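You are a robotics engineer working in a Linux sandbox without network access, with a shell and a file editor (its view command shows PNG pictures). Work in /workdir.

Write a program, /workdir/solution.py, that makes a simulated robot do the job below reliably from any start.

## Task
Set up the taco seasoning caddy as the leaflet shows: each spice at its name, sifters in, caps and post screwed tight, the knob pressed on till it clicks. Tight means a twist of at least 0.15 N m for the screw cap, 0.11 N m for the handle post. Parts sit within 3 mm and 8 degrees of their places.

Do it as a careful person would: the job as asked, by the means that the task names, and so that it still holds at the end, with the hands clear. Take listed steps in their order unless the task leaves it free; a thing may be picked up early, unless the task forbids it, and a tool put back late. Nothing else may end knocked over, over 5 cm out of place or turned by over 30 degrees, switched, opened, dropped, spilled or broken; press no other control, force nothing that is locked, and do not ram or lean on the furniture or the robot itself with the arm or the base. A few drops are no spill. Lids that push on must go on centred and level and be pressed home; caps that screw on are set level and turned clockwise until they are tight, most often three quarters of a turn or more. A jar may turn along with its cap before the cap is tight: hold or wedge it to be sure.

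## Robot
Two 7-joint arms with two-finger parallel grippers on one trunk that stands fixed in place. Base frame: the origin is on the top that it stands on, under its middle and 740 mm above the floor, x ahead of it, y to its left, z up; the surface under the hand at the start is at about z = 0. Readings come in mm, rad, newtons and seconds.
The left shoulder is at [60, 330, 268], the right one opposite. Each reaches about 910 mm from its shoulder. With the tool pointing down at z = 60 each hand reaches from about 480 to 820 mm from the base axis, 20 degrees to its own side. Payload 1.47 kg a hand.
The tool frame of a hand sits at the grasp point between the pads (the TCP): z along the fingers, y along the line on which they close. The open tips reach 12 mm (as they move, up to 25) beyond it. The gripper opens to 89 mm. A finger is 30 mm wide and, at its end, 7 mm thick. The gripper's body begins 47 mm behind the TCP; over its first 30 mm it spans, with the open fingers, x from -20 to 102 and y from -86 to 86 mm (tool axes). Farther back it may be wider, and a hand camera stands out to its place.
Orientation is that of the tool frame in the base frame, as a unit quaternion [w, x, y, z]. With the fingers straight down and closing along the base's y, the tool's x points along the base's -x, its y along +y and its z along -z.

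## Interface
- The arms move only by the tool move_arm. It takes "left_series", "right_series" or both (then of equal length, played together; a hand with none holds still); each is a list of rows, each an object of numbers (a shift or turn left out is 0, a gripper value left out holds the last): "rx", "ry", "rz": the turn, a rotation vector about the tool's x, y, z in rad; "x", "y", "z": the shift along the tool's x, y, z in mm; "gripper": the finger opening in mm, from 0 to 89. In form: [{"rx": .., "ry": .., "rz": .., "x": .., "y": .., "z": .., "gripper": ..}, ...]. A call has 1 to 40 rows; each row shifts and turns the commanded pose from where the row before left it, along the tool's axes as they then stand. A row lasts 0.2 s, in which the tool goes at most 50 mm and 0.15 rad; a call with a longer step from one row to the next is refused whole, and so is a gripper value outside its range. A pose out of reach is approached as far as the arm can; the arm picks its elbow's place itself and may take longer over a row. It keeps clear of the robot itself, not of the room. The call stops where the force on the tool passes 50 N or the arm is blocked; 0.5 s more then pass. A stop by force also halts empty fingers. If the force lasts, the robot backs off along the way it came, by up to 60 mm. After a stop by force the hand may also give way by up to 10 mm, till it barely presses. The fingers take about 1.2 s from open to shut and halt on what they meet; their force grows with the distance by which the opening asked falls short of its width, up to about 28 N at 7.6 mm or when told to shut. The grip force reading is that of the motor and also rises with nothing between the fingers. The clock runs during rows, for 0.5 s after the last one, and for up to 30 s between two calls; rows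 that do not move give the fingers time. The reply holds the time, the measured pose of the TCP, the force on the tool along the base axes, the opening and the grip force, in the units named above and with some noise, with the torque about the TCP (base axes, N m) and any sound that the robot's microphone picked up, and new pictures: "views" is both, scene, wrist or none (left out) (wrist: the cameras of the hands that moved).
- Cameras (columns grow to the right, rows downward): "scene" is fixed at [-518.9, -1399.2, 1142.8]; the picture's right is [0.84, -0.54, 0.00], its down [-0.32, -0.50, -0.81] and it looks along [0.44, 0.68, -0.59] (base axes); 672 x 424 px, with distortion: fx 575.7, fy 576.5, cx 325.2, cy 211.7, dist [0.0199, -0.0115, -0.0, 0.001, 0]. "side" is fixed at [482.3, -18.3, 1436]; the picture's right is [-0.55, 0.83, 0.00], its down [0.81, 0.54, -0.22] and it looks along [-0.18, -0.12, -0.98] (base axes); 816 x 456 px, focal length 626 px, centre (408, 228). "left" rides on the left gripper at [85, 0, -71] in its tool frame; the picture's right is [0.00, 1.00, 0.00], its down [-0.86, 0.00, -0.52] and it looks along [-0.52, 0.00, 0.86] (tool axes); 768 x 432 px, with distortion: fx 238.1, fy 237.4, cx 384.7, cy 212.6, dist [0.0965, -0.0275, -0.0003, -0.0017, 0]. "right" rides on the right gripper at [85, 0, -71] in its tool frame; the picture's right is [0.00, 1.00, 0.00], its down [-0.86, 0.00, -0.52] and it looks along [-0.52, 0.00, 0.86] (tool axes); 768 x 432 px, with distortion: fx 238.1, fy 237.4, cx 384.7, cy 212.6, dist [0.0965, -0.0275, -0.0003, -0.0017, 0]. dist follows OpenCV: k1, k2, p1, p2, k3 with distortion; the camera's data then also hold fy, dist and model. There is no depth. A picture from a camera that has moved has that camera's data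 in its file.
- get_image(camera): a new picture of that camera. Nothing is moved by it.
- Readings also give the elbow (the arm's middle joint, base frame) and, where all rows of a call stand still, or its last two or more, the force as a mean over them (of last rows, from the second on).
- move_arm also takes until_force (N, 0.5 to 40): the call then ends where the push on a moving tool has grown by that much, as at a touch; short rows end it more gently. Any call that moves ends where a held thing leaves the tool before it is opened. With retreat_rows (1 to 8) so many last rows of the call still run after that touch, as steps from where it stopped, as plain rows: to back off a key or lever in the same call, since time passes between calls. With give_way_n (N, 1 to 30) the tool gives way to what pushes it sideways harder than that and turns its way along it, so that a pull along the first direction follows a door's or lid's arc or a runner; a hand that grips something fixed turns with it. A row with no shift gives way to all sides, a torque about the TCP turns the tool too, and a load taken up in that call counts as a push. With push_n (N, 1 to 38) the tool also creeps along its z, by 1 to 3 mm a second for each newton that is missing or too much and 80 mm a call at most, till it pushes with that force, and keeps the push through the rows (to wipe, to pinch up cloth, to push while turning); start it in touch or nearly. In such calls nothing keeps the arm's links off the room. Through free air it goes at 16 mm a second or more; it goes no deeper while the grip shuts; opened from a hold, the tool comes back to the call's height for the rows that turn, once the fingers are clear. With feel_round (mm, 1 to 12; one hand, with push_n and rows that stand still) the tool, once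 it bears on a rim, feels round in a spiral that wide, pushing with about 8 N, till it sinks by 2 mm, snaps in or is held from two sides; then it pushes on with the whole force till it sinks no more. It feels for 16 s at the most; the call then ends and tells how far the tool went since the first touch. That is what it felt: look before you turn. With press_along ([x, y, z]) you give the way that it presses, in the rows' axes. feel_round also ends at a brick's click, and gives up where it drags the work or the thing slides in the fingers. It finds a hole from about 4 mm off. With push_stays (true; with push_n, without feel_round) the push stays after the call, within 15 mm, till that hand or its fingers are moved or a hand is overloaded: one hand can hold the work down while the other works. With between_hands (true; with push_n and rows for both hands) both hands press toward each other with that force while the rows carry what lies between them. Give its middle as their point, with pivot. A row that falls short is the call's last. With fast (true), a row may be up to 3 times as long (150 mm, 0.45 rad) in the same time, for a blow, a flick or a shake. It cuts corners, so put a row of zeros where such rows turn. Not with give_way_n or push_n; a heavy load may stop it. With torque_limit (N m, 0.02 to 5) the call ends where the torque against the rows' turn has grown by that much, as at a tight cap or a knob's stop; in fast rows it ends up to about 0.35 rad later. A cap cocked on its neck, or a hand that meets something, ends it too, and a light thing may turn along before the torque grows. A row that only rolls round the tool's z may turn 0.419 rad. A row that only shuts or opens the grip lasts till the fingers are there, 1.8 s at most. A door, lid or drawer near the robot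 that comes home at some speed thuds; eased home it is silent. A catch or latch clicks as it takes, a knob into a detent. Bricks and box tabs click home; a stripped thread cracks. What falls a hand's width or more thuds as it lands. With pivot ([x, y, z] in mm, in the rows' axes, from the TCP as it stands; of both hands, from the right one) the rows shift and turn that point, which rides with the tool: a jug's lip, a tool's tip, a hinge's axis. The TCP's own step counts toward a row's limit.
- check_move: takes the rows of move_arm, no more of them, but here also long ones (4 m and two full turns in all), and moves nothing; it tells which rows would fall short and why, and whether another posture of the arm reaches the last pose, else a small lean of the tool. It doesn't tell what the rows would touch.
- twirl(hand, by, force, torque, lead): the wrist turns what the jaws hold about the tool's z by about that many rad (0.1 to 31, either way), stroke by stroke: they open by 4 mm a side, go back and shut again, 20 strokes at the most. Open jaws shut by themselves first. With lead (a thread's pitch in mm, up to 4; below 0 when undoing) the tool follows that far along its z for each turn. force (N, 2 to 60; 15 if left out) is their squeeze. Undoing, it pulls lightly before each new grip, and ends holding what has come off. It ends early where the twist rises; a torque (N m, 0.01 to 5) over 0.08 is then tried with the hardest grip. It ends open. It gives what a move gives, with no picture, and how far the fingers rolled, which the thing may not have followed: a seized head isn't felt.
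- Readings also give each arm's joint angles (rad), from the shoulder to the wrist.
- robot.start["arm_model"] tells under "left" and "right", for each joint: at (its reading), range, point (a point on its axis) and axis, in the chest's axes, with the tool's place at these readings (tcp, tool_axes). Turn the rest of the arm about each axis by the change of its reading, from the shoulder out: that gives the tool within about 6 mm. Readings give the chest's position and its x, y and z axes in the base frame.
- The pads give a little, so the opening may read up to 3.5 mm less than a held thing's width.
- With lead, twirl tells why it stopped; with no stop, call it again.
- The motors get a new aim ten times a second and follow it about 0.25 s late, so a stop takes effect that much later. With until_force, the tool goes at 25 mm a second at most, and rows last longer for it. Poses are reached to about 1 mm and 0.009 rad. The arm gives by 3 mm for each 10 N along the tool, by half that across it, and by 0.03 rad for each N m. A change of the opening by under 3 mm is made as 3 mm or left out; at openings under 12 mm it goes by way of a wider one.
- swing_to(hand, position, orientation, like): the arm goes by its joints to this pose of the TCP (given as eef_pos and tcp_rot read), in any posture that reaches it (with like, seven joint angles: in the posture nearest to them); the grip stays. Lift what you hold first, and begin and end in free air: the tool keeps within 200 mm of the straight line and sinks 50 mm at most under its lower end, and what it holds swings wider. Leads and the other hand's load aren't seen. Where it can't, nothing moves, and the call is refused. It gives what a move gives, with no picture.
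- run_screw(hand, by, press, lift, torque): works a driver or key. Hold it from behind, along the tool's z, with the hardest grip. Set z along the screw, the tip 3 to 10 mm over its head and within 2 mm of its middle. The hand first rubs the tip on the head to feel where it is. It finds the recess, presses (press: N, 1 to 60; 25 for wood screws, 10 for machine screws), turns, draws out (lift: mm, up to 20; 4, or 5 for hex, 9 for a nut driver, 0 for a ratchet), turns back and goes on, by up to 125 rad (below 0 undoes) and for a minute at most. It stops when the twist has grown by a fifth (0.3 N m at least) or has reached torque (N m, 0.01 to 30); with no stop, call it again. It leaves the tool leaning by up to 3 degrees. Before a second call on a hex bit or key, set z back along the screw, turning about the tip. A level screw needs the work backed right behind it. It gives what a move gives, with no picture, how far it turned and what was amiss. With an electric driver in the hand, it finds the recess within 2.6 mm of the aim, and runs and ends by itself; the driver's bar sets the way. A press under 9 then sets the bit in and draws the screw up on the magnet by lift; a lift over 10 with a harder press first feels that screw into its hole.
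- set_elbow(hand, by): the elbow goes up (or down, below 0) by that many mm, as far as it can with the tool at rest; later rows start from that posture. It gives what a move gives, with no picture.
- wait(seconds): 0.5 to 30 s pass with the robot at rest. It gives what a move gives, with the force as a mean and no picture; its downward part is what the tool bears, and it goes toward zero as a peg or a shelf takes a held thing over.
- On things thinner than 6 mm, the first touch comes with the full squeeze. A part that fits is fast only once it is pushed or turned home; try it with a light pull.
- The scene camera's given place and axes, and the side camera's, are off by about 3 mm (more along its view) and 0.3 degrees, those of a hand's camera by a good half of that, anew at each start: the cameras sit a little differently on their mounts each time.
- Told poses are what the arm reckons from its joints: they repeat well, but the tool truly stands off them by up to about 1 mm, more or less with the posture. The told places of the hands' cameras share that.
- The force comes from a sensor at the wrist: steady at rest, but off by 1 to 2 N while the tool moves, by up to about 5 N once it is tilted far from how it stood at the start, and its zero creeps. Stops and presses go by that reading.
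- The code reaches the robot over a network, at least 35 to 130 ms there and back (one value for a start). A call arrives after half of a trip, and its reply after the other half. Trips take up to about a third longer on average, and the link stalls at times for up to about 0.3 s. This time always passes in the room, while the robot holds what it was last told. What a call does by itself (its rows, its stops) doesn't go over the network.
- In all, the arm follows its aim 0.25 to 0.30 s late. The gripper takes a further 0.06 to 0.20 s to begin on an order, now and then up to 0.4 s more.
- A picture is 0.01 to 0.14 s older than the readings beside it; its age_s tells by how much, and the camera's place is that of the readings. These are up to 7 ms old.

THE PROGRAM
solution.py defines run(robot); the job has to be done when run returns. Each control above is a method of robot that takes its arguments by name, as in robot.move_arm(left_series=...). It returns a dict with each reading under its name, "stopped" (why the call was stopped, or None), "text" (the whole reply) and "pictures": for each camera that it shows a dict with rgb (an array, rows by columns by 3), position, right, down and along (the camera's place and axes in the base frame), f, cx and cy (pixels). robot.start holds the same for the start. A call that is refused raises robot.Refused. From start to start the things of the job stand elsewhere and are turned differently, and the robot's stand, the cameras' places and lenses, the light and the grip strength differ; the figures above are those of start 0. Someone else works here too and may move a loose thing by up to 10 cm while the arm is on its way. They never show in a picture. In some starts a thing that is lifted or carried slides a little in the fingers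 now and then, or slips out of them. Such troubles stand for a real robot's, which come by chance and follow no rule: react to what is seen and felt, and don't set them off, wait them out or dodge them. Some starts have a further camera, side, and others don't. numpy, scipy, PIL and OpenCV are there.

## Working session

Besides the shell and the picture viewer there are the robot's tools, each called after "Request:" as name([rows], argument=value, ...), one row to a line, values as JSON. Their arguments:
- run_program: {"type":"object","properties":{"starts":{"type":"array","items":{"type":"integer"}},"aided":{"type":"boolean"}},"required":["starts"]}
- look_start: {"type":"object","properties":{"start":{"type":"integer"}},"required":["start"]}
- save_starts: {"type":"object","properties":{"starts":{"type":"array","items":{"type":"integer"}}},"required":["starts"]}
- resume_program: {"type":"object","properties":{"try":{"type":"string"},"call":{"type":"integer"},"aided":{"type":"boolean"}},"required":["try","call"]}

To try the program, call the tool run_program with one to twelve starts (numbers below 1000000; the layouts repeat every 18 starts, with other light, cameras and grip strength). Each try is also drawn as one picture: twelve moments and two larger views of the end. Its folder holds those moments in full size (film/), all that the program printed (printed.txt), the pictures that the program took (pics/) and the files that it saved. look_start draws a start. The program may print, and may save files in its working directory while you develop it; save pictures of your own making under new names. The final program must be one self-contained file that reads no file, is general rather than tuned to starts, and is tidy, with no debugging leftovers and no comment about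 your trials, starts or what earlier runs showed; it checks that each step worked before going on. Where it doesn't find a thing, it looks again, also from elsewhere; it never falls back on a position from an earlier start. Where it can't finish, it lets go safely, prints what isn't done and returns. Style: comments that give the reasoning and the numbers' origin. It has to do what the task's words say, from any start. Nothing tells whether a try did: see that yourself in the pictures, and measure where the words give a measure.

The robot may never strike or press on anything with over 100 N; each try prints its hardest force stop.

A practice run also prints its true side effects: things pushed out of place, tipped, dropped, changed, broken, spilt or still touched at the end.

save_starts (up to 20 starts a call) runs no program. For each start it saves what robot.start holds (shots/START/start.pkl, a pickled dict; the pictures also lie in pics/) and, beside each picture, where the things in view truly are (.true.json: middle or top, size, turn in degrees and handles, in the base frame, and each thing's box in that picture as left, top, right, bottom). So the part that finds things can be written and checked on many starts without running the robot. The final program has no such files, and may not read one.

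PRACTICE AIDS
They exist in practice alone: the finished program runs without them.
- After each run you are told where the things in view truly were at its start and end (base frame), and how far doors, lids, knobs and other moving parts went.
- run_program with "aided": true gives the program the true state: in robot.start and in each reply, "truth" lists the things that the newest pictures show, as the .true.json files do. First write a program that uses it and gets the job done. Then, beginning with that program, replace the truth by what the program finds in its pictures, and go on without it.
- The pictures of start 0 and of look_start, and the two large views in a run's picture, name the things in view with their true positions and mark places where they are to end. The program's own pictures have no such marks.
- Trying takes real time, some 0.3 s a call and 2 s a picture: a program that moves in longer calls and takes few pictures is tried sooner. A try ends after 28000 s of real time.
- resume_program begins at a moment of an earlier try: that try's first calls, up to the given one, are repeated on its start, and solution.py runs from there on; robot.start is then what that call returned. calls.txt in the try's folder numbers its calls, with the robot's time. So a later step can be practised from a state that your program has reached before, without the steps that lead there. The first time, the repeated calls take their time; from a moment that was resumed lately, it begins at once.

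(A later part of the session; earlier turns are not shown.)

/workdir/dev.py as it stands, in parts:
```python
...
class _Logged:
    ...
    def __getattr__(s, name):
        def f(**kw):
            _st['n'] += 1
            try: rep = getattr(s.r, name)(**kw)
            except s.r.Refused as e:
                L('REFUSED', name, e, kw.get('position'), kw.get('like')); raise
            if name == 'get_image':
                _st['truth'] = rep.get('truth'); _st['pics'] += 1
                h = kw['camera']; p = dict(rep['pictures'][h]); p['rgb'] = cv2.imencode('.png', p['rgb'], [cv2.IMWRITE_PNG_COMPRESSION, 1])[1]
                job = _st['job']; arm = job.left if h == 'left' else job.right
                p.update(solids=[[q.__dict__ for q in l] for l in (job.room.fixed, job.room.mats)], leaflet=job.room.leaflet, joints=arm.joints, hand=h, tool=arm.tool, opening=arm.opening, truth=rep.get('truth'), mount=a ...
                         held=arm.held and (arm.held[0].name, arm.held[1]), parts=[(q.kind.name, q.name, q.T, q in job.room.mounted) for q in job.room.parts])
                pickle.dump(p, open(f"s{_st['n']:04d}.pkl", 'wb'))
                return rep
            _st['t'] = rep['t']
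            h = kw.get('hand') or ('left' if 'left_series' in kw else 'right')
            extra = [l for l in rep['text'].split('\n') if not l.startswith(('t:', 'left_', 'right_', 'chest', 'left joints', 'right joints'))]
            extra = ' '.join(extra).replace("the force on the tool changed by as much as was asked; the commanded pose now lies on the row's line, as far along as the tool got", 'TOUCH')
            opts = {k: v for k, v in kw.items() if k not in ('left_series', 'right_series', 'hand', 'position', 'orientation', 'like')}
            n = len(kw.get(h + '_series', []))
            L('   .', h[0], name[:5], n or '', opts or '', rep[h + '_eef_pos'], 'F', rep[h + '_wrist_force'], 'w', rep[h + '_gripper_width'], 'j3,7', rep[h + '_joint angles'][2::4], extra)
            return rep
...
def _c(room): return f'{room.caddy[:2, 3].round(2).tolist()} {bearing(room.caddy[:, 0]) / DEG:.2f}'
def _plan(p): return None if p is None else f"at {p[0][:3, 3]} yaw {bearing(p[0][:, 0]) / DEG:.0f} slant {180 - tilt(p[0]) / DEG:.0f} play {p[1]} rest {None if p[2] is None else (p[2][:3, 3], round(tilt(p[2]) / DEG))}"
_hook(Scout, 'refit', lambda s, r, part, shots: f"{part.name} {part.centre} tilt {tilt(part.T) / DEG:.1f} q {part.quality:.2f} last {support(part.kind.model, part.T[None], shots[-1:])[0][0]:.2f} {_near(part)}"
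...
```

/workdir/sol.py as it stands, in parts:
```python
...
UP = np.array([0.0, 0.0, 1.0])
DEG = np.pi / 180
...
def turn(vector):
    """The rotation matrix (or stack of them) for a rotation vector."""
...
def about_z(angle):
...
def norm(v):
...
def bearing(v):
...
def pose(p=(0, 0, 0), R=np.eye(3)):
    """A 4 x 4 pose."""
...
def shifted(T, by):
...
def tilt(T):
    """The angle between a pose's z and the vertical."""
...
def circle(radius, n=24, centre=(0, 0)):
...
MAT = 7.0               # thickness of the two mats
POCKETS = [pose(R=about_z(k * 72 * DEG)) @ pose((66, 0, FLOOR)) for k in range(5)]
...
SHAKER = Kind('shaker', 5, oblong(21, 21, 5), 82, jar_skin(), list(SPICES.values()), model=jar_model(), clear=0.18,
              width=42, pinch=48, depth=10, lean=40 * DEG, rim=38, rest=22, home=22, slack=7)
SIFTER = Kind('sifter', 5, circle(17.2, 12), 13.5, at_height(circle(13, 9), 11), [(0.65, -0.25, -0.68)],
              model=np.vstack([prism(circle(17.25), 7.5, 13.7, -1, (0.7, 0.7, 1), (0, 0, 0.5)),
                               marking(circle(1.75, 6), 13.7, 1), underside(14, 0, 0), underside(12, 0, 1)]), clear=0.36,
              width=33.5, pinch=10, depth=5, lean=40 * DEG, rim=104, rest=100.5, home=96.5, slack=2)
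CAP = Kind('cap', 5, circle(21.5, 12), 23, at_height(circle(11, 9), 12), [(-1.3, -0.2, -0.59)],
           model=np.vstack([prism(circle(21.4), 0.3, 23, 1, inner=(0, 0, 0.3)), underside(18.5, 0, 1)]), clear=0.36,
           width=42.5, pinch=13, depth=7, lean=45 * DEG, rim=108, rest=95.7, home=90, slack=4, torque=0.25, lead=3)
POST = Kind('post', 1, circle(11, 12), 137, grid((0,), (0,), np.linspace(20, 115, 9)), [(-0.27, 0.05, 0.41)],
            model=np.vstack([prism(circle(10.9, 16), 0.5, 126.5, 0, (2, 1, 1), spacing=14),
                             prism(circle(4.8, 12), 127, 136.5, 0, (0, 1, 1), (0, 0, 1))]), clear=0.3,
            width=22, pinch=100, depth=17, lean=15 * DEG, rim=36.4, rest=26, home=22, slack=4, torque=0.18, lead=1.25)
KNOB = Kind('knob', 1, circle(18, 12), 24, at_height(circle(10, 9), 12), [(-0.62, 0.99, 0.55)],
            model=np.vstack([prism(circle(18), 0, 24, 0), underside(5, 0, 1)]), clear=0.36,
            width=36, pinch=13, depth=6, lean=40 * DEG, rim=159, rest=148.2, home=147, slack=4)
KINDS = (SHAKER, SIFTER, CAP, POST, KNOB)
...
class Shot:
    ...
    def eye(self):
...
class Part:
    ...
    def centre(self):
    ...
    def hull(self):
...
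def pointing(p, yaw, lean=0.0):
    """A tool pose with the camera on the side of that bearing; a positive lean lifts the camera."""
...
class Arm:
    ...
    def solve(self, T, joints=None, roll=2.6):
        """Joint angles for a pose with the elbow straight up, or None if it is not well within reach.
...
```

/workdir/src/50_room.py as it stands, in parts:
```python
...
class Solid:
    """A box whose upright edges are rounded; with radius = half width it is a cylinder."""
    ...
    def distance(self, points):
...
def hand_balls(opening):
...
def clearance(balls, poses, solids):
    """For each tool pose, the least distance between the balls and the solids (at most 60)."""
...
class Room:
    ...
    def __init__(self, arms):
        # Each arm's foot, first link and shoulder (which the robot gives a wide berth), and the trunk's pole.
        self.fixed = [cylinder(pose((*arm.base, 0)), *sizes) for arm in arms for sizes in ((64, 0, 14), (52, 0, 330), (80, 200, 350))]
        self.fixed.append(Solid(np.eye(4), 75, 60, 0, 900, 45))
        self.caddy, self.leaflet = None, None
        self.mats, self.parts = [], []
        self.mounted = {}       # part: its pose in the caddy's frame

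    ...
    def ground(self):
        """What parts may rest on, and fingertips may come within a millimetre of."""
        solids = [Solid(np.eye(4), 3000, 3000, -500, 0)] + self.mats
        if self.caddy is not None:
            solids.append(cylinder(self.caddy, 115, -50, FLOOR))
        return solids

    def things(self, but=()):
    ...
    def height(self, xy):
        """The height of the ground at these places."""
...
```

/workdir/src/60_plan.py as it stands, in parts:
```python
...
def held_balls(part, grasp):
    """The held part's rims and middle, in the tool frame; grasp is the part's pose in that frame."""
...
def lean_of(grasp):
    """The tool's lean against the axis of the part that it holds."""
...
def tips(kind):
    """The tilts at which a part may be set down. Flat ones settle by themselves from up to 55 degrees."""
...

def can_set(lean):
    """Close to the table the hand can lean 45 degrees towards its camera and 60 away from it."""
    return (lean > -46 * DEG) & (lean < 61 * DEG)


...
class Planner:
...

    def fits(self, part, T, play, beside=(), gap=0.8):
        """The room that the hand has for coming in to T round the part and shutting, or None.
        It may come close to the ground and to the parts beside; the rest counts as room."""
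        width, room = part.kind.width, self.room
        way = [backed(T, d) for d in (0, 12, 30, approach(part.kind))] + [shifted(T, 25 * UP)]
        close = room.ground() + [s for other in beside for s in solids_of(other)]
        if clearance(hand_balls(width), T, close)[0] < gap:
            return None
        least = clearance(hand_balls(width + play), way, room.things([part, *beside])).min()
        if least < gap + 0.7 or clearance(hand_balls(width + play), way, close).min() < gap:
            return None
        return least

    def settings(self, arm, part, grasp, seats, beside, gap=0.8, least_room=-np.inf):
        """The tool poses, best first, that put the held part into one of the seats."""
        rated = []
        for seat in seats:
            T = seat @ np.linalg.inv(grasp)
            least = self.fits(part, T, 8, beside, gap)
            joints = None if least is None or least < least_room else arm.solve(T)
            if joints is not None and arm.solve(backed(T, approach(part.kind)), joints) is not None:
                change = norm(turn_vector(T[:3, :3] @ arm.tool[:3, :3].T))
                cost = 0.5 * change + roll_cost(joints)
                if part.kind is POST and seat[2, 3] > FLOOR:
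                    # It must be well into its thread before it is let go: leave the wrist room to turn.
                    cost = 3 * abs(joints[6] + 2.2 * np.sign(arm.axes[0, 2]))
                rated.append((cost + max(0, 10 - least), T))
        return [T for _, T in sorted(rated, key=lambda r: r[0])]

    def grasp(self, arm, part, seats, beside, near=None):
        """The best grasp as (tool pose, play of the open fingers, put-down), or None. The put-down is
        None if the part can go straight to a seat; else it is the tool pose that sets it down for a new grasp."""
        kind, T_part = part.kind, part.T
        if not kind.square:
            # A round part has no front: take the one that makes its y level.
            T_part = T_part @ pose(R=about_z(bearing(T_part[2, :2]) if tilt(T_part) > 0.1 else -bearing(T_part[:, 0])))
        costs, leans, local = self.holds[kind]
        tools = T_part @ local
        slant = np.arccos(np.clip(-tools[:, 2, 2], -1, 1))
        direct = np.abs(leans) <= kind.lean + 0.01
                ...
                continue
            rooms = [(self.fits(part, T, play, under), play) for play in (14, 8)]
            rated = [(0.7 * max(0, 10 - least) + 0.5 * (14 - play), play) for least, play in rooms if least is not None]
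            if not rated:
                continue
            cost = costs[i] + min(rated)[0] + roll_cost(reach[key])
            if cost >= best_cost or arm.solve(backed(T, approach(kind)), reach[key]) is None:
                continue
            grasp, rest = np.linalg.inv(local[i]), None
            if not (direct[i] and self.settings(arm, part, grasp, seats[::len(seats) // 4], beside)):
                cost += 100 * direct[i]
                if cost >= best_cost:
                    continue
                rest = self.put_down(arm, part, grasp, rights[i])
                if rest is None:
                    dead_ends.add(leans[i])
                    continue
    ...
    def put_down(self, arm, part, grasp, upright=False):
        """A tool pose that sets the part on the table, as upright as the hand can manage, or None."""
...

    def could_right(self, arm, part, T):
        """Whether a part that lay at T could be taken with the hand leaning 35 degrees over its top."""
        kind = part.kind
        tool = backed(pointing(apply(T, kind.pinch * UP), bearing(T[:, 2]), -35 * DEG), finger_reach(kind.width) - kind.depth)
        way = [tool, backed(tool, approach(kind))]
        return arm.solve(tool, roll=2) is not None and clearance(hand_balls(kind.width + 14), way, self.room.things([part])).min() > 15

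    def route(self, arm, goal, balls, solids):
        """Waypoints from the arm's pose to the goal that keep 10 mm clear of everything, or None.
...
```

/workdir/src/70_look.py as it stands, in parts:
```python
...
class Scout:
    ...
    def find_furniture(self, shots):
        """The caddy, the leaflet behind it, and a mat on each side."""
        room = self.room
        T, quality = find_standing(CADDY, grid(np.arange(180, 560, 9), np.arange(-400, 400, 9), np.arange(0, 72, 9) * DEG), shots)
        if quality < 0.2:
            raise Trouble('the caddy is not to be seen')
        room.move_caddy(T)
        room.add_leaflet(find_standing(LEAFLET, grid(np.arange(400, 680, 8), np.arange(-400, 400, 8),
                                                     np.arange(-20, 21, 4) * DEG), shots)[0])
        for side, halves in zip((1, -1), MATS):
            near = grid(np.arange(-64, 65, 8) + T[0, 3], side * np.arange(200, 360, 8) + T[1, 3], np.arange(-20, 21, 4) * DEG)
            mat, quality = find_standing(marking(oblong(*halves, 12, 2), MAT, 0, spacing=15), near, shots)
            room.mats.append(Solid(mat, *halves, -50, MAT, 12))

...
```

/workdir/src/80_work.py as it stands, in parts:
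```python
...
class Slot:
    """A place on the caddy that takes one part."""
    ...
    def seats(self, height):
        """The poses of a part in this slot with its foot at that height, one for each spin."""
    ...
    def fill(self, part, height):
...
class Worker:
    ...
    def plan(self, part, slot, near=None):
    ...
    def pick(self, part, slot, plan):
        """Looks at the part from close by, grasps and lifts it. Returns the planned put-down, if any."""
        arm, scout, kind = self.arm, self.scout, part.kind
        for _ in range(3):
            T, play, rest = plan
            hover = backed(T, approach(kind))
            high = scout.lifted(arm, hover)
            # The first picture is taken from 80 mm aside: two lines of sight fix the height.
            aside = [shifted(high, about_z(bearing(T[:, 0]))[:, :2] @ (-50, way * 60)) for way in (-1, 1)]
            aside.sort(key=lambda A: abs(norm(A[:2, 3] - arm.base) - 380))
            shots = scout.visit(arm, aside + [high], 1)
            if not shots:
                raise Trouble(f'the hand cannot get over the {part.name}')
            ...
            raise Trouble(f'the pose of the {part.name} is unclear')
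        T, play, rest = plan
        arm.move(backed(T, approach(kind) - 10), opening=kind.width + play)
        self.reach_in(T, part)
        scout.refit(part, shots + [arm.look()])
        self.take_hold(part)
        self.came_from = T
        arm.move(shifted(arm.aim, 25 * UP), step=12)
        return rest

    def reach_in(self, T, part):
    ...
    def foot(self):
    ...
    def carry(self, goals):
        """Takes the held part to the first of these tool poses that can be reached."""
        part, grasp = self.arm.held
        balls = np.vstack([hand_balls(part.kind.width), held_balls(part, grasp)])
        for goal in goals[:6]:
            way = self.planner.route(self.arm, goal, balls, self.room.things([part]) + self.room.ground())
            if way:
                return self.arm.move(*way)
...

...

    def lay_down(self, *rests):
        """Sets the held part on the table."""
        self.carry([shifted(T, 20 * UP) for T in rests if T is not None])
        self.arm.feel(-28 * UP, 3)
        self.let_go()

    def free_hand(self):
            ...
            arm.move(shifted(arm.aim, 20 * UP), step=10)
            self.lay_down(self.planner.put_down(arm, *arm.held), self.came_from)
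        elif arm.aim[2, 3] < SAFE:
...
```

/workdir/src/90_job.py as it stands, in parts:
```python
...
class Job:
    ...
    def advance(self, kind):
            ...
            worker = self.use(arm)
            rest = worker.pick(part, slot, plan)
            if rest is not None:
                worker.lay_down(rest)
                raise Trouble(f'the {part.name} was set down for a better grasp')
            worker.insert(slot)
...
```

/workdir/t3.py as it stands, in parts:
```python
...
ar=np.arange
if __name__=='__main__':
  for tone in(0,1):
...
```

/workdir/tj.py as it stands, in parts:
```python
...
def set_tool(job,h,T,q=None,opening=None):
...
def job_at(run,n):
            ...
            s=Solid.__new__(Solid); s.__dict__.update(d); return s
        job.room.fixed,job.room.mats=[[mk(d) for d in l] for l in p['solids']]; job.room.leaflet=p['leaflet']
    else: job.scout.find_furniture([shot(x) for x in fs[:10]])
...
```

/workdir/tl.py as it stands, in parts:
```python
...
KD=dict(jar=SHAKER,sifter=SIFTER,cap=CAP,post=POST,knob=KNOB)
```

View /workdir/tmp/a.png

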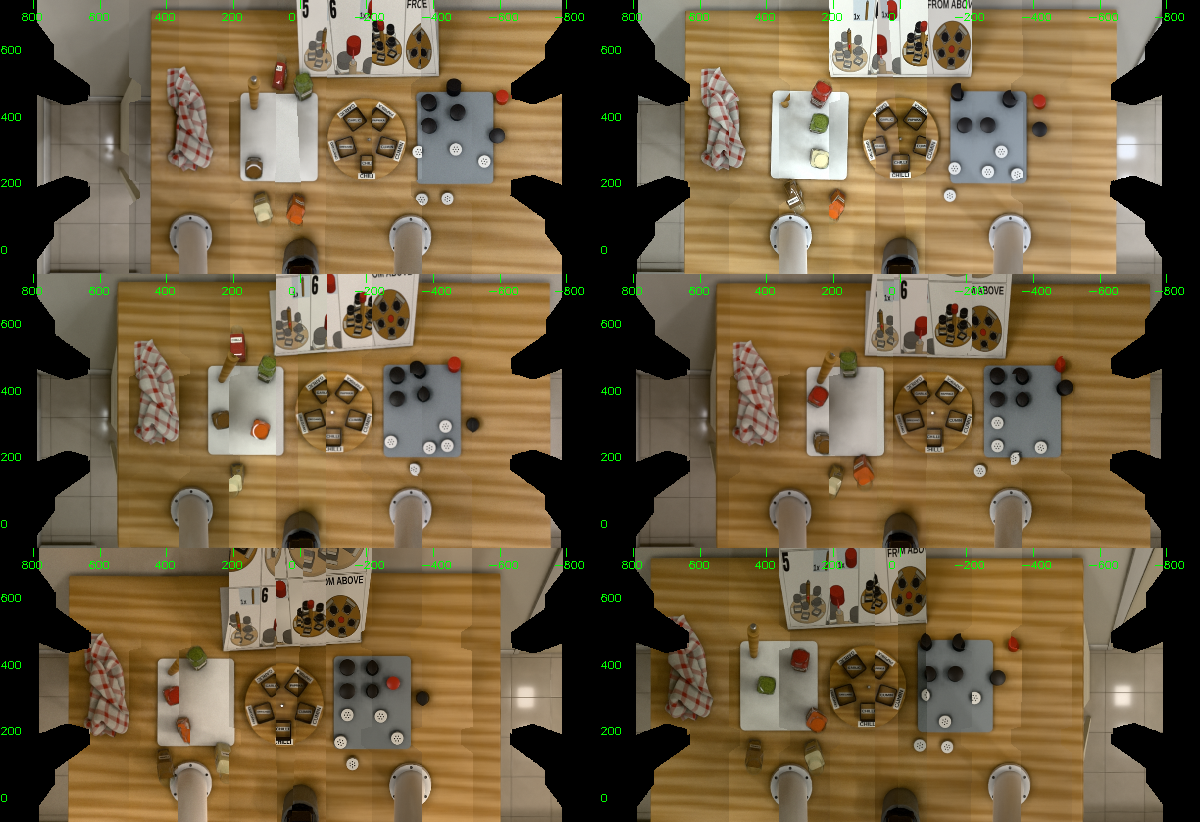

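```bash
cd /workdir
python3 - <<'EOF'
p='src/60_plan.py'; s=open(p).read()
a=s.index("            grasp, rest = np.linalg.inv(local[i]), None"); b=s.index("    def could_right")
new='''            grasp = np.linalg.inv(local[i])
            straight = direct[i] and bool(self.settings(arm, part, grasp, seats[::len(seats) // 4], beside))
            if not straight:
                cost += 100 * direct[i]
                if cost >= best_cost:
                    continue
                if next(self.put_downs(arm, part, grasp, rights[i]), None) is None:
                    dead_ends.add(leans[i])
                    continue
            best, best_cost = (T, min(rated)[1], straight), cost
        return best

    def free_spots(self, arm, part):
        """Level places with room all round, the best first. They are on the arm's mat or behind it,
        and well in from its outer edge, since the table beyond may be in use or at an end."""
        mat = np.linalg.inv(self.room.mats[arm.side].inverse)[:2, 3]
        places = self.room.places(mat + (70, -30 * arm.side), 170, 101, 20)
        ring = circle(part.kind.radius + max(12, part.kind.height / 2))
        level = np.ptp(self.room.height(places[:, None, :2] + ring).reshape(len(places), -1), axis=1) == 0
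        space = np.min([s.distance(places + 10 * UP) for s in self.room.things([part])], 0)
        # The hand can lean the most, both ways, at about 500 mm from the arm's foot.
        merit = np.minimum(space, 110) - 0.4 * np.abs(norm(places[:, :2] - arm.base) - 500)
        merit[~level | (space < norm(ring[0]) + 5)] = -np.inf
        spots = []
        while len(spots) < 6 and np.isfinite(merit).any():
            spots.append(places[merit.argmax()])
            merit[norm(places - spots[-1]) < 55] = -np.inf
        return spots

    def put_downs(self, arm, part, grasp, upright=False):
        """Yields tool poses that set the part on the table, the most upright first."""
        kind, lean = part.kind, lean_of(grasp)
        for tip in tips(kind):
            slant = lean - np.sign(lean or 1) * tip
            if not can_set(slant, 4 * DEG) or (upright and tip > 45 * DEG):
                continue
            turns = about_z(np.arange(0, 360, 20) * DEG) @ pointing((0, 0, 0), 0, slant)[:3, :3] @ grasp[:3, :3]
            for spot in self.free_spots(arm, part):
                rests = [pose(spot - R @ kind.middle * (1, 1, 0) - UP * (kind.hull @ R[2]).min(), R) for R in turns]
                for T in self.settings(arm, part, grasp, rests, (), gap=0.8 if upright else 0):
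                    if tip != 90 * DEG or self.could_right(arm, part, T @ grasp):
                        yield T

'''
s=s[:a]+new+s[b:]
s=s.replace('''        """The best grasp as (tool pose, play of the open fingers, put-down), or None. The put-down is
        None if the part can go straight to a seat; else it is the tool pose that sets it down for a new grasp."""''','''        """The best grasp as (tool pose, play of the open fingers, whether it goes straight to a seat), or None.
        Next best to going straight is standing the part up on the table, and last, laying it where that is easy."""''')
s=s.replace('''def can_set(lean):
    """Close to the table the hand can lean 45 degrees towards its camera and 60 away from it."""
    return (lean > -46 * DEG) & (lean < 61 * DEG)''','''def can_set(lean, extra=0.0):
    """Close to the table the hand can lean 45 degrees towards its camera and 60 away from it."""
    return (lean > -46 * DEG - extra) & (lean < 61 * DEG + extra)''')
s=s.replace(", gap=0.8, least_room=-np.inf):",", gap=0.8):").replace(" or least < least_room","")
s=s.replace("gap=0.8 if upright else 0","gap=0.8")
open(p,'w').write(s)

p='src/50_room.py'; s=open(p).read()
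s=s.replace("        self.mats, self.parts = [], []\n","        self.mats, self.parts = {}, []      # the mats go by side: 1 is left, -1 right\n")
s=s.replace("0)] + self.mats\n","0), *self.mats.values()]\n")
open(p,'w').write(s)
p='src/70_look.py'; s=open(p).read()
s=s.replace("room.mats.append(Solid(mat, *halves, -50, MAT, 12))","room.mats[side] = Solid(mat, *halves, -50, MAT, 12)")
open(p,'w').write(s)

p='src/80_work.py'; s=open(p).read()
s=s.replace('''grasps and lifts it. Returns the planned put-down, if any."""''','''grasps and lifts it. Tells whether it can go straight in."""''')
s=s.replace("T, play, rest = plan","T, play, straight = plan").replace("        return rest\n","        return straight\n")
s=s.replace("for goal in goals[:6]:","for goal in goals:")
s=s.replace('''    def lay_down(self, *rests):
        """Sets the held part on the table."""
        self.carry([shifted(T, 20 * UP) for T in rests if T is not None])
''','''    def lay_down(self):
        """Sets the held part on the table, at worst where it came from."""
        rests = itertools.chain(self.planner.put_downs(self.arm, *self.arm.held), [self.came_from])
        self.carry(shifted(T, 20 * UP) for T in rests)
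''')
s=s.replace("self.lay_down(self.planner.put_down(arm, *arm.held), self.came_from)","self.lay_down()")
open(p,'w').write(s)
p='src/90_job.py'; s=open(p).read()
s=s.replace('''            rest = worker.pick(part, slot, plan)
            if rest is not None:
                worker.lay_down(rest)
''','''            if not worker.pick(part, slot, plan):
                worker.lay_down()
''')
open(p,'w').write(s)
p='dev.py'; s=open(p).read()
s=s.replace("for l in (job.room.fixed, job.room.mats)]","for l in (job.room.fixed, job.room.mats.values())]")
s=s.replace("rest {None if p[2] is None else (p[2][:3, 3], round(tilt(p[2]) / DEG))}","straight {p[2]}")
open(p,'w').write(s)
p='tj.py'; s=open(p).read()
s=s.replace("job.room.leaflet=p['leaflet']","job.room.leaflet=p['leaflet']; job.room.mats=dict(zip((1,-1),job.room.mats))")
open(p,'w').write(s)
EOF
./build.sh; cat > t10.py <<'EOF'
from tj import *
def chain(job,part,arm,slot):
    pl=job.workers[arm].planner; out=[]; tt=0
    for step in range(6):
        t=time.time(); plan=job.workers[arm].plan(part,slot)
        if plan is None: dt=time.time()-t; out.append(f'NONE({dt:.0f}s)'); return False,out,tt+dt
        T,play,straight=plan; grasp=np.linalg.inv(T)@part.T
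        set_tool(job,arm.name,shifted(T,25*UP))
        balls=np.vstack([hand_balls(part.kind.width),held_balls(part,grasp)])
        goals=(shifted(g,20*UP) for g in pl.put_downs(arm,part,grasp)) if not straight else [shifted(g,(part.kind.rim+14-part.kind.rest)*UP) for g in pl.settings(arm,part,grasp,slot.seats(part.kind.rest),slot.beside,gap=-2)]
        k,goal=next(((k,g) for k,g in enumerate(goals) if pl.route(arm,g,balls,job.room.things([part])+job.room.ground())),(0,None))
        dt=time.time()-t; tt+=dt
        out.append(f"L{lean_of(grasp)/DEG:.0f} sl{180-tilt(T)/DEG:.0f} j{arm.solve(T)[6]:.1f}"+(' NOROUTE' if goal is None else ' IN' if straight else f" >{goal[:2,3].round()}#{k} t{tilt(goal@grasp)/DEG:.0f} j{arm.solve(goal,roll=3)[6]:.1f}"))
        if goal is None: return False,out,tt
        if straight: return True,out,tt
        part.T=shifted(goal,-20*UP)@grasp
        if tilt(part.T)<0.8: part.T=pose((*part.centre[:2],job.room.height(part.centre[:2])[0]),about_z(bearing(part.T[:,1])))
    return False,out,tt
if __name__=='__main__':
  for run,n in (('runs/016_start0',120),('runs/016_start8',120),('runs/016_start3',349)):
    job,p=job_at(run,n); room=job.room
    part=[q for q in room.parts if q.kind is SHAKER and q not in room.mounted][0]
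    k=min(range(5),key=lambda k:-min(norm((room.caddy@POCKETS[k])[:2,3]-q.centre[:2]) for q in room.parts if q is not part and q.kind is SHAKER))
    print(run,chain(job,part,job.left,Slot(room,SHAKER,'x',POCKETS[k])))
EOF
time python3 t10.py
cat > t12.py <<'EOF'
# Monte Carlo: one fallen part in mid job
from t10 import *
rng=np.random.default_rng(int(sys.argv[1])); N=int(sys.argv[2]); kinds=[KD[k] for k in sys.argv[3].split(',')]
for it in range(N):
    run=rng.choice(['016_start0','016_start3','016_start8','016_start5','016_start7','014_start4'])
    job,p=job_at('runs/'+run,50); room=job.room; kind=kinds[it%len(kinds)]
    room.parts=[q for q in room.parts if q not in room.mounted]; room.mounted={}
    slots=[]
    for k in range(5):
        a=Slot(room,SHAKER,'j',POCKETS[k]); b=Slot(room,SIFTER,'s',POCKETS[k],a); slots+=[a,b,Slot(room,CAP,'c',POCKETS[k],b)]
    a=Slot(room,POST,'p',np.eye(4)); slots+=[a,Slot(room,KNOB,'k',np.eye(4),a)]
    for kk in KINDS:
        ss=[s for s in slots if s.kind is kk]; ps=[q for q in room.parts if q.kind is kk]; rng.shuffle(ss); rng.shuffle(ps)
        ps+=[Part(kk,np.eye(4)) for _ in range(len(ss)-len(ps))]
        for s,q in list(zip(ss,ps))[:-1 if kk is kind else None]: s.fill(q,kk.home)
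        if kk is kind: slot,part=ss[-1],ps[len(ss)-1]; break
    arm=job.left if kind in (SHAKER,POST) else job.right
    mode=rng.choice(['lying'] if kind in (SHAKER,POST) else ['flip','flip','lying','up'])
    while True:
        xy=room.caddy[:2,3]+(rng.uniform(-190,190),arm.side*rng.uniform(140,400))
        R=about_z(rng.uniform(0,6.3))@turn((0,dict(lying=90,flip=180,up=0)[mode]*DEG,0))
        part.T=pose((*xy,room.height(xy)[0])-R@kind.middle*(1,1,0)-UP*(kind.hull@R[2]).min(),R)
        pts=held_balls(part,part.T)
        if np.ptp(room.height(pts[:,:2]))==0 and clearance(pts,np.eye(4),room.things([part]))[0]>3 and min(s.distance(part.centre) for s in room.things([part]))>kind.radius: break
    near=min(s.distance(part.centre) for s in room.things([part])); d=norm(xy-arm.base)
    ok,out,tt=chain(job,part,arm,slot)
    print('OK ' if ok else 'BAD',run[-1],kind.name,mode,xy.round(),f'near {near:.0f} d {d:.0f} {tt:.0f}s',' | '.join(out),flush=True)
EOF
(timeout 500 python3 t12.py 1 24 jar,post > tmp/mc1.txt &  timeout 500 python3 t12.py 2 30 cap,sifter,knob > tmp/mc2.txt; wait); cat tmp/mc1.txt tmp/mc2.txt | cut -c1-230
```

```text
runs/016_start0 (True, ['L100 sl12 j0.5 >[413.  15.]#0 t90 j1.4', 'L45 sl45 j0.5 >[400.  10.]#0 t0 j2.3', 'L0 sl0 j-0.5 IN'], 1.3116285800933838)
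runs/016_start8 (True, ['L75 sl13 j0.3 >[574. 241.]#0 t90 j1.2', 'L50 sl40 j0.8 >[567. 222.]#2 t0 j2.4', 'L0 sl0 j1.2 IN'], 1.203768253326416)
runs/016_start3 (True, ['L-115 sl26 j0.2 >[415. 221.]#0 t90 j0.4', 'L50 sl40 j-0.6 >[575. 332.]#0 t0 j-2.4', 'L0 sl0 j0.2 IN'], 1.4639675617218018)
OK  8 shaker lying [360. 125.] near 129 d 363 1s L60 sl30 j-0.4 >[567. 256.]#0 t0 j-2.5 | L0 sl0 j0.4 IN
OK  0 post lying [216. 192.] near 144 d 208 1s L-105 sl15 j0.6 >[535. 121.]#0 t90 j0.6 | L50 sl40 j-0.9 >[564. 159.]#0 t0 j-2.2 | L0 sl0 j1.2 IN
OK  3 shaker lying [356. 260.] near 115 d 305 1s L95 sl5 j0.8 >[577. 328.]#0 t90 j1.5 | L-30 sl60 j-2.5 IN
OK  0 post lying [285.  81.] near 196 d 335 1s L45 sl45 j0.5 >[545. 125.]#0 t0 j2.1 | L0 sl0 j-0.9 IN
OK  4 cap lying [368. -79.] near 92 d 397 1s L45 sl52 j0.3 IN
OK  7 sifter up [ 301. -243.] near 21 d 256 1s L0 sl0 j-0.4 IN
BAD 7 knob flip [ 474. -243.] near 55 d 423 5s L140 sl40 j0.5 >[ 520. -291.]#0 t180 j0.7 | L140 sl40 j0.7 >[ 516. -291.]#0 t180 j0.8 | L140 sl40 j0.7 >[ 520. -291.]#0 t180 j0.7 | L140 sl40 j0.6 >[ 520. -291.]#0 t180 j0.7 | L140 sl
BAD 7 cap flip [ 339. -220.] near 43 d 300 8s L140 sl40 j-0.3 >[ 515. -290.]#0 t180 j0.8 | L140 sl40 j0.7 >[ 518. -292.]#0 t180 j0.8 | L140 sl40 j0.7 >[ 515. -290.]#0 t180 j0.8 | L140 sl40 j0.7 >[ 516. -291.]#0 t180 j0.8 | L140 sl
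BAD 5 sifter flip [ 529. -356.] near 42 d 469 3s L145 sl35 j0.7 >[ 569. -420.]#0 t180 j0.7 | L145 sl35 j0.8 >[ 568. -420.]#0 t180 j0.8 | L145 sl35 j0.7 >[ 569. -420.]#0 t180 j0.7 | L145 sl35 j0.8 >[ 568. -420.]#0 t180 j0.8 | L145 
OK  0 knob lying [ 328. -514.] near 222 d 325 1s L50 sl40 j-0.0 >[ 519. -538.]#1 t20 j-1.9 | L0 sl0 j0.9 IN
OK  4 cap flip [ 324. -249.] near 212 d 276 2s L135 sl45 j0.3 >[ 538. -197.]#0 t90 j2.4 | L45 sl45 j0.6 IN
OK  7 sifter lying [ 202. -210.] near 109 d 186 1s L-40 sl52 j-2.6 IN
BAD 5 knob flip [ 254. -350.] near 131 d 195 3s L135 sl45 j-0.3 >[ 443. -441.]#0 t180 j0.6 | L135 sl45 j0.4 >[ 450. -444.]#0 t180 j0.5 | L135 sl45 j0.5 >[ 447. -444.]#0 t180 j0.6 | L135 sl45 j0.6 >[ 447. -444.]#0 t180 j0.6 | L135 
OK  4 cap lying [ 179. -256.] near 77 d 140 1s L45 sl47 j-0.2 IN
OK  7 sifter lying [ 239. -138.] near 72 d 263 1s L65 sl25 j-1.0 >[ 517. -298.]#0 t20 j-2.5 | L0 sl0 j-0.2 IN
OK  0 knob lying [ 321. -400.] near 109 d 270 1s L50 sl40 j-0.2 >[ 519. -538.]#0 t20 j-1.9 | L0 sl0 j0.1 IN
BAD 8 cap flip [ 513. -401.] near 50 d 458 8s L145 sl35 j0.8 >[ 568. -419.]#0 t180 j1.0 | L140 sl40 j0.8 >[ 567. -421.]#0 t180 j0.9 | L140 sl40 j0.6 >[ 571. -422.]#0 t180 j0.7 | L140 sl40 j0.7 >[ 569. -422.]#0 t180 j0.8 | L140 sl4
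OK  3 sifter lying [ 178. -215.] near 101 d 165 1s L-35 sl60 j2.4 IN
OK  3 knob lying [ 253. -254.] near 144 d 208 2s L60 sl30 j-0.4 >[ 564. -345.]#0 t20 j-2.3 | L0 sl0 j0.5 IN
BAD 8 cap flip [ 305. -430.] near 156 d 264 9s L135 sl45 j0.2 >[ 436. -301.]#0 t180 j0.3 | L135 sl45 j0.3 >[ 436. -301.]#0 t180 j0.3 | L135 sl45 j0.3 >[ 436. -301.]#0 t180 j0.3 | L140 sl40 j-0.4 >[ 573. -421.]#0 t180 j0.5 | L140 s
BAD 5 sifter flip [ 518. -442.] near 36 d 471 2s L-180 sl0 j-0.8 >[ 569. -417.]#0 t180 j-0.9 | L145 sl35 j0.8 >[ 568. -420.]#0 t180 j0.8 | L145 sl35 j0.7 >[ 569. -420.]#0 t180 j0.7 | L145 sl35 j0.7 >[ 569. -420.]#0 t180 j0.7 | L14
BAD 8 knob flip [ 461. -336.] near 86 d 401 3s L135 sl45 j-0.5 >[ 454. -429.]#0 t180 j-0.5 | L135 sl45 j0.4 >[ 451. -443.]#0 t180 j0.5 | L135 sl45 j0.1 >[ 457. -438.]#0 t180 j0.0 | L135 sl45 j0.6 >[ 444. -440.]#0 t180 j0.6 | L135 
BAD 7 cap flip [ 277. -162.] near 121 d 274 6s L140 sl40 j0.3 >[ 520. -292.]#0 t180 j0.7 | L140 sl40 j0.7 >[ 518. -292.]#0 t180 j0.8 | L140 sl40 j0.7 >[ 516. -291.]#0 t180 j0.8 | L140 sl40 j0.7 >[ 516. -291.]#0 t180 j0.8 | L140 sl
OK  4 sifter lying [ 400. -218.] near 190 d 358 1s L40 sl50 j0.5 IN
OK  7 knob lying [ 109. -139.] near 102 d 197 2s L55 sl35 j0.3 >[ 514. -295.]#0 t20 j-2.2 | L0 sl0 j0.6 IN
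OK  3 cap lying [ 534. -286.] near 75 d 476 1s L-85 sl5 j2.1 >[ 444. -305.]#0 t40 j0.6 | L0 sl0 j1.4 IN
OK  5 sifter lying [ 259. -364.] near 102 d 202 1s L60 sl30 j-0.5 >[ 560. -424.]#0 t20 j-2.3 | L0 sl0 j1.1 IN
OK  3 knob up [ 174. -307.] near 52 d 116 1s L-25 sl25 j0.2 IN
OK  7 cap up [ 323. -178.] near 88 d 303 1s L0 sl0 j-0.3 IN
OK  8 sifter lying [ 335. -327.] near 39 d 275 2s L50 sl40 j0.2 >[ 563. -421.]#0 t20 j-1.9 | L0 sl0 j-0.4 IN
BAD 5 knob flip [ 464. -324.] near 48 d 404 6s L140 sl40 j0.7 >[ 546. -442.]#0 t180 j0.8 | L140 sl40 j0.7 >[ 548. -442.]#0 t180 j0.7 | L140 sl40 j0.6 >[ 550. -442.]#0 t180 j0.6 | L140 sl40 j0.6 >[ 550. -442.]#0 t180 j0.6 | L140 sl
OK  3 cap flip [ 236. -289.] near 117 d 181 4s L135 sl45 j0.3 >[ 456. -301.]#0 t180 j0.4 | L135 sl45 j0.4 >[ 456. -301.]#1 t180 j0.4 | L135 sl45 j0.4 >[ 446. -314.]#0 t90 j-2.5 | L45 sl45 j-0.5 IN
BAD 5 sifter flip [ 523. -394.] near 60 d 468 2s L145 sl35 j0.5 >[ 569. -420.]#0 t180 j0.7 | L145 sl35 j0.8 >[ 568. -420.]#0 t180 j0.8 | L145 sl35 j0.6 >[ 569. -420.]#0 t180 j0.7 | L145 sl35 j0.7 >[ 569. -420.]#0 t180 j0.7 | L145 
BAD 4 knob flip [ 377. -211.] near 202 d 339 3s L135 sl45 j0.5 >[433. -98.]#0 t180 j0.6 | L135 sl45 j0.5 >[434. -96.]#0 t180 j0.4 | L135 sl45 j0.5 >[434. -96.]#0 t180 j0.4 | L135 sl45 j0.5 >[434. -96.]#0 t180 j0.4 | L135 sl45 j0.5
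real	0m5.521s
user	0m5.610s
sys	0m0.084s
Traceback (most recent call last):
  File "/workdir/t12.py", line 26, in <module>
    ok,out,tt=chain(job,part,arm,slot)
              ~~~~~^^^^^^^^^^^^^^^^^^^
  File "/workdir/t10.py", line 11, in chain
    k,goal=next(((k,g) for k,g in enumerate(goals) if pl.route(arm,g,balls,job.room.things([part])+job.room.ground())),(0,None))
           ~~~~^^^^^^^^^^^^^^^^^^^^^^^^^^^^^^^^^^^^^^^^^^^^^^^^^^^^^^^^^^^^^^^^^^^^^^^^^^^^^^^^^^^^^^^^^^^^^^^^^^^^^^^^^^^^^^^^^
  File "/workdir/t10.py", line 11, in <genexpr>
    k,goal=next(((k,g) for k,g in enumerate(goals) if pl.route(arm,g,balls,job.room.things([part])+job.room.ground())),(0,None))
                                                      ~~~~~~~~^^^^^^^^^^^^^^^^^^^^^^^^^^^^^^^^^^^^^^^^^^^^^^^^^^^^^^^
  File "/workdir/sol.py", line 1047, in route
    first = arm.solve(start, arm.joints * (1, 1, 0, 1, 1, 1, 1), roll=3.0)
                             ~~~~~~~~~~~^~~~~~~~~~~~~~~~~~~~~~~
TypeError: unsupported operand type(s) for *: 'NoneType' and 'int'
```

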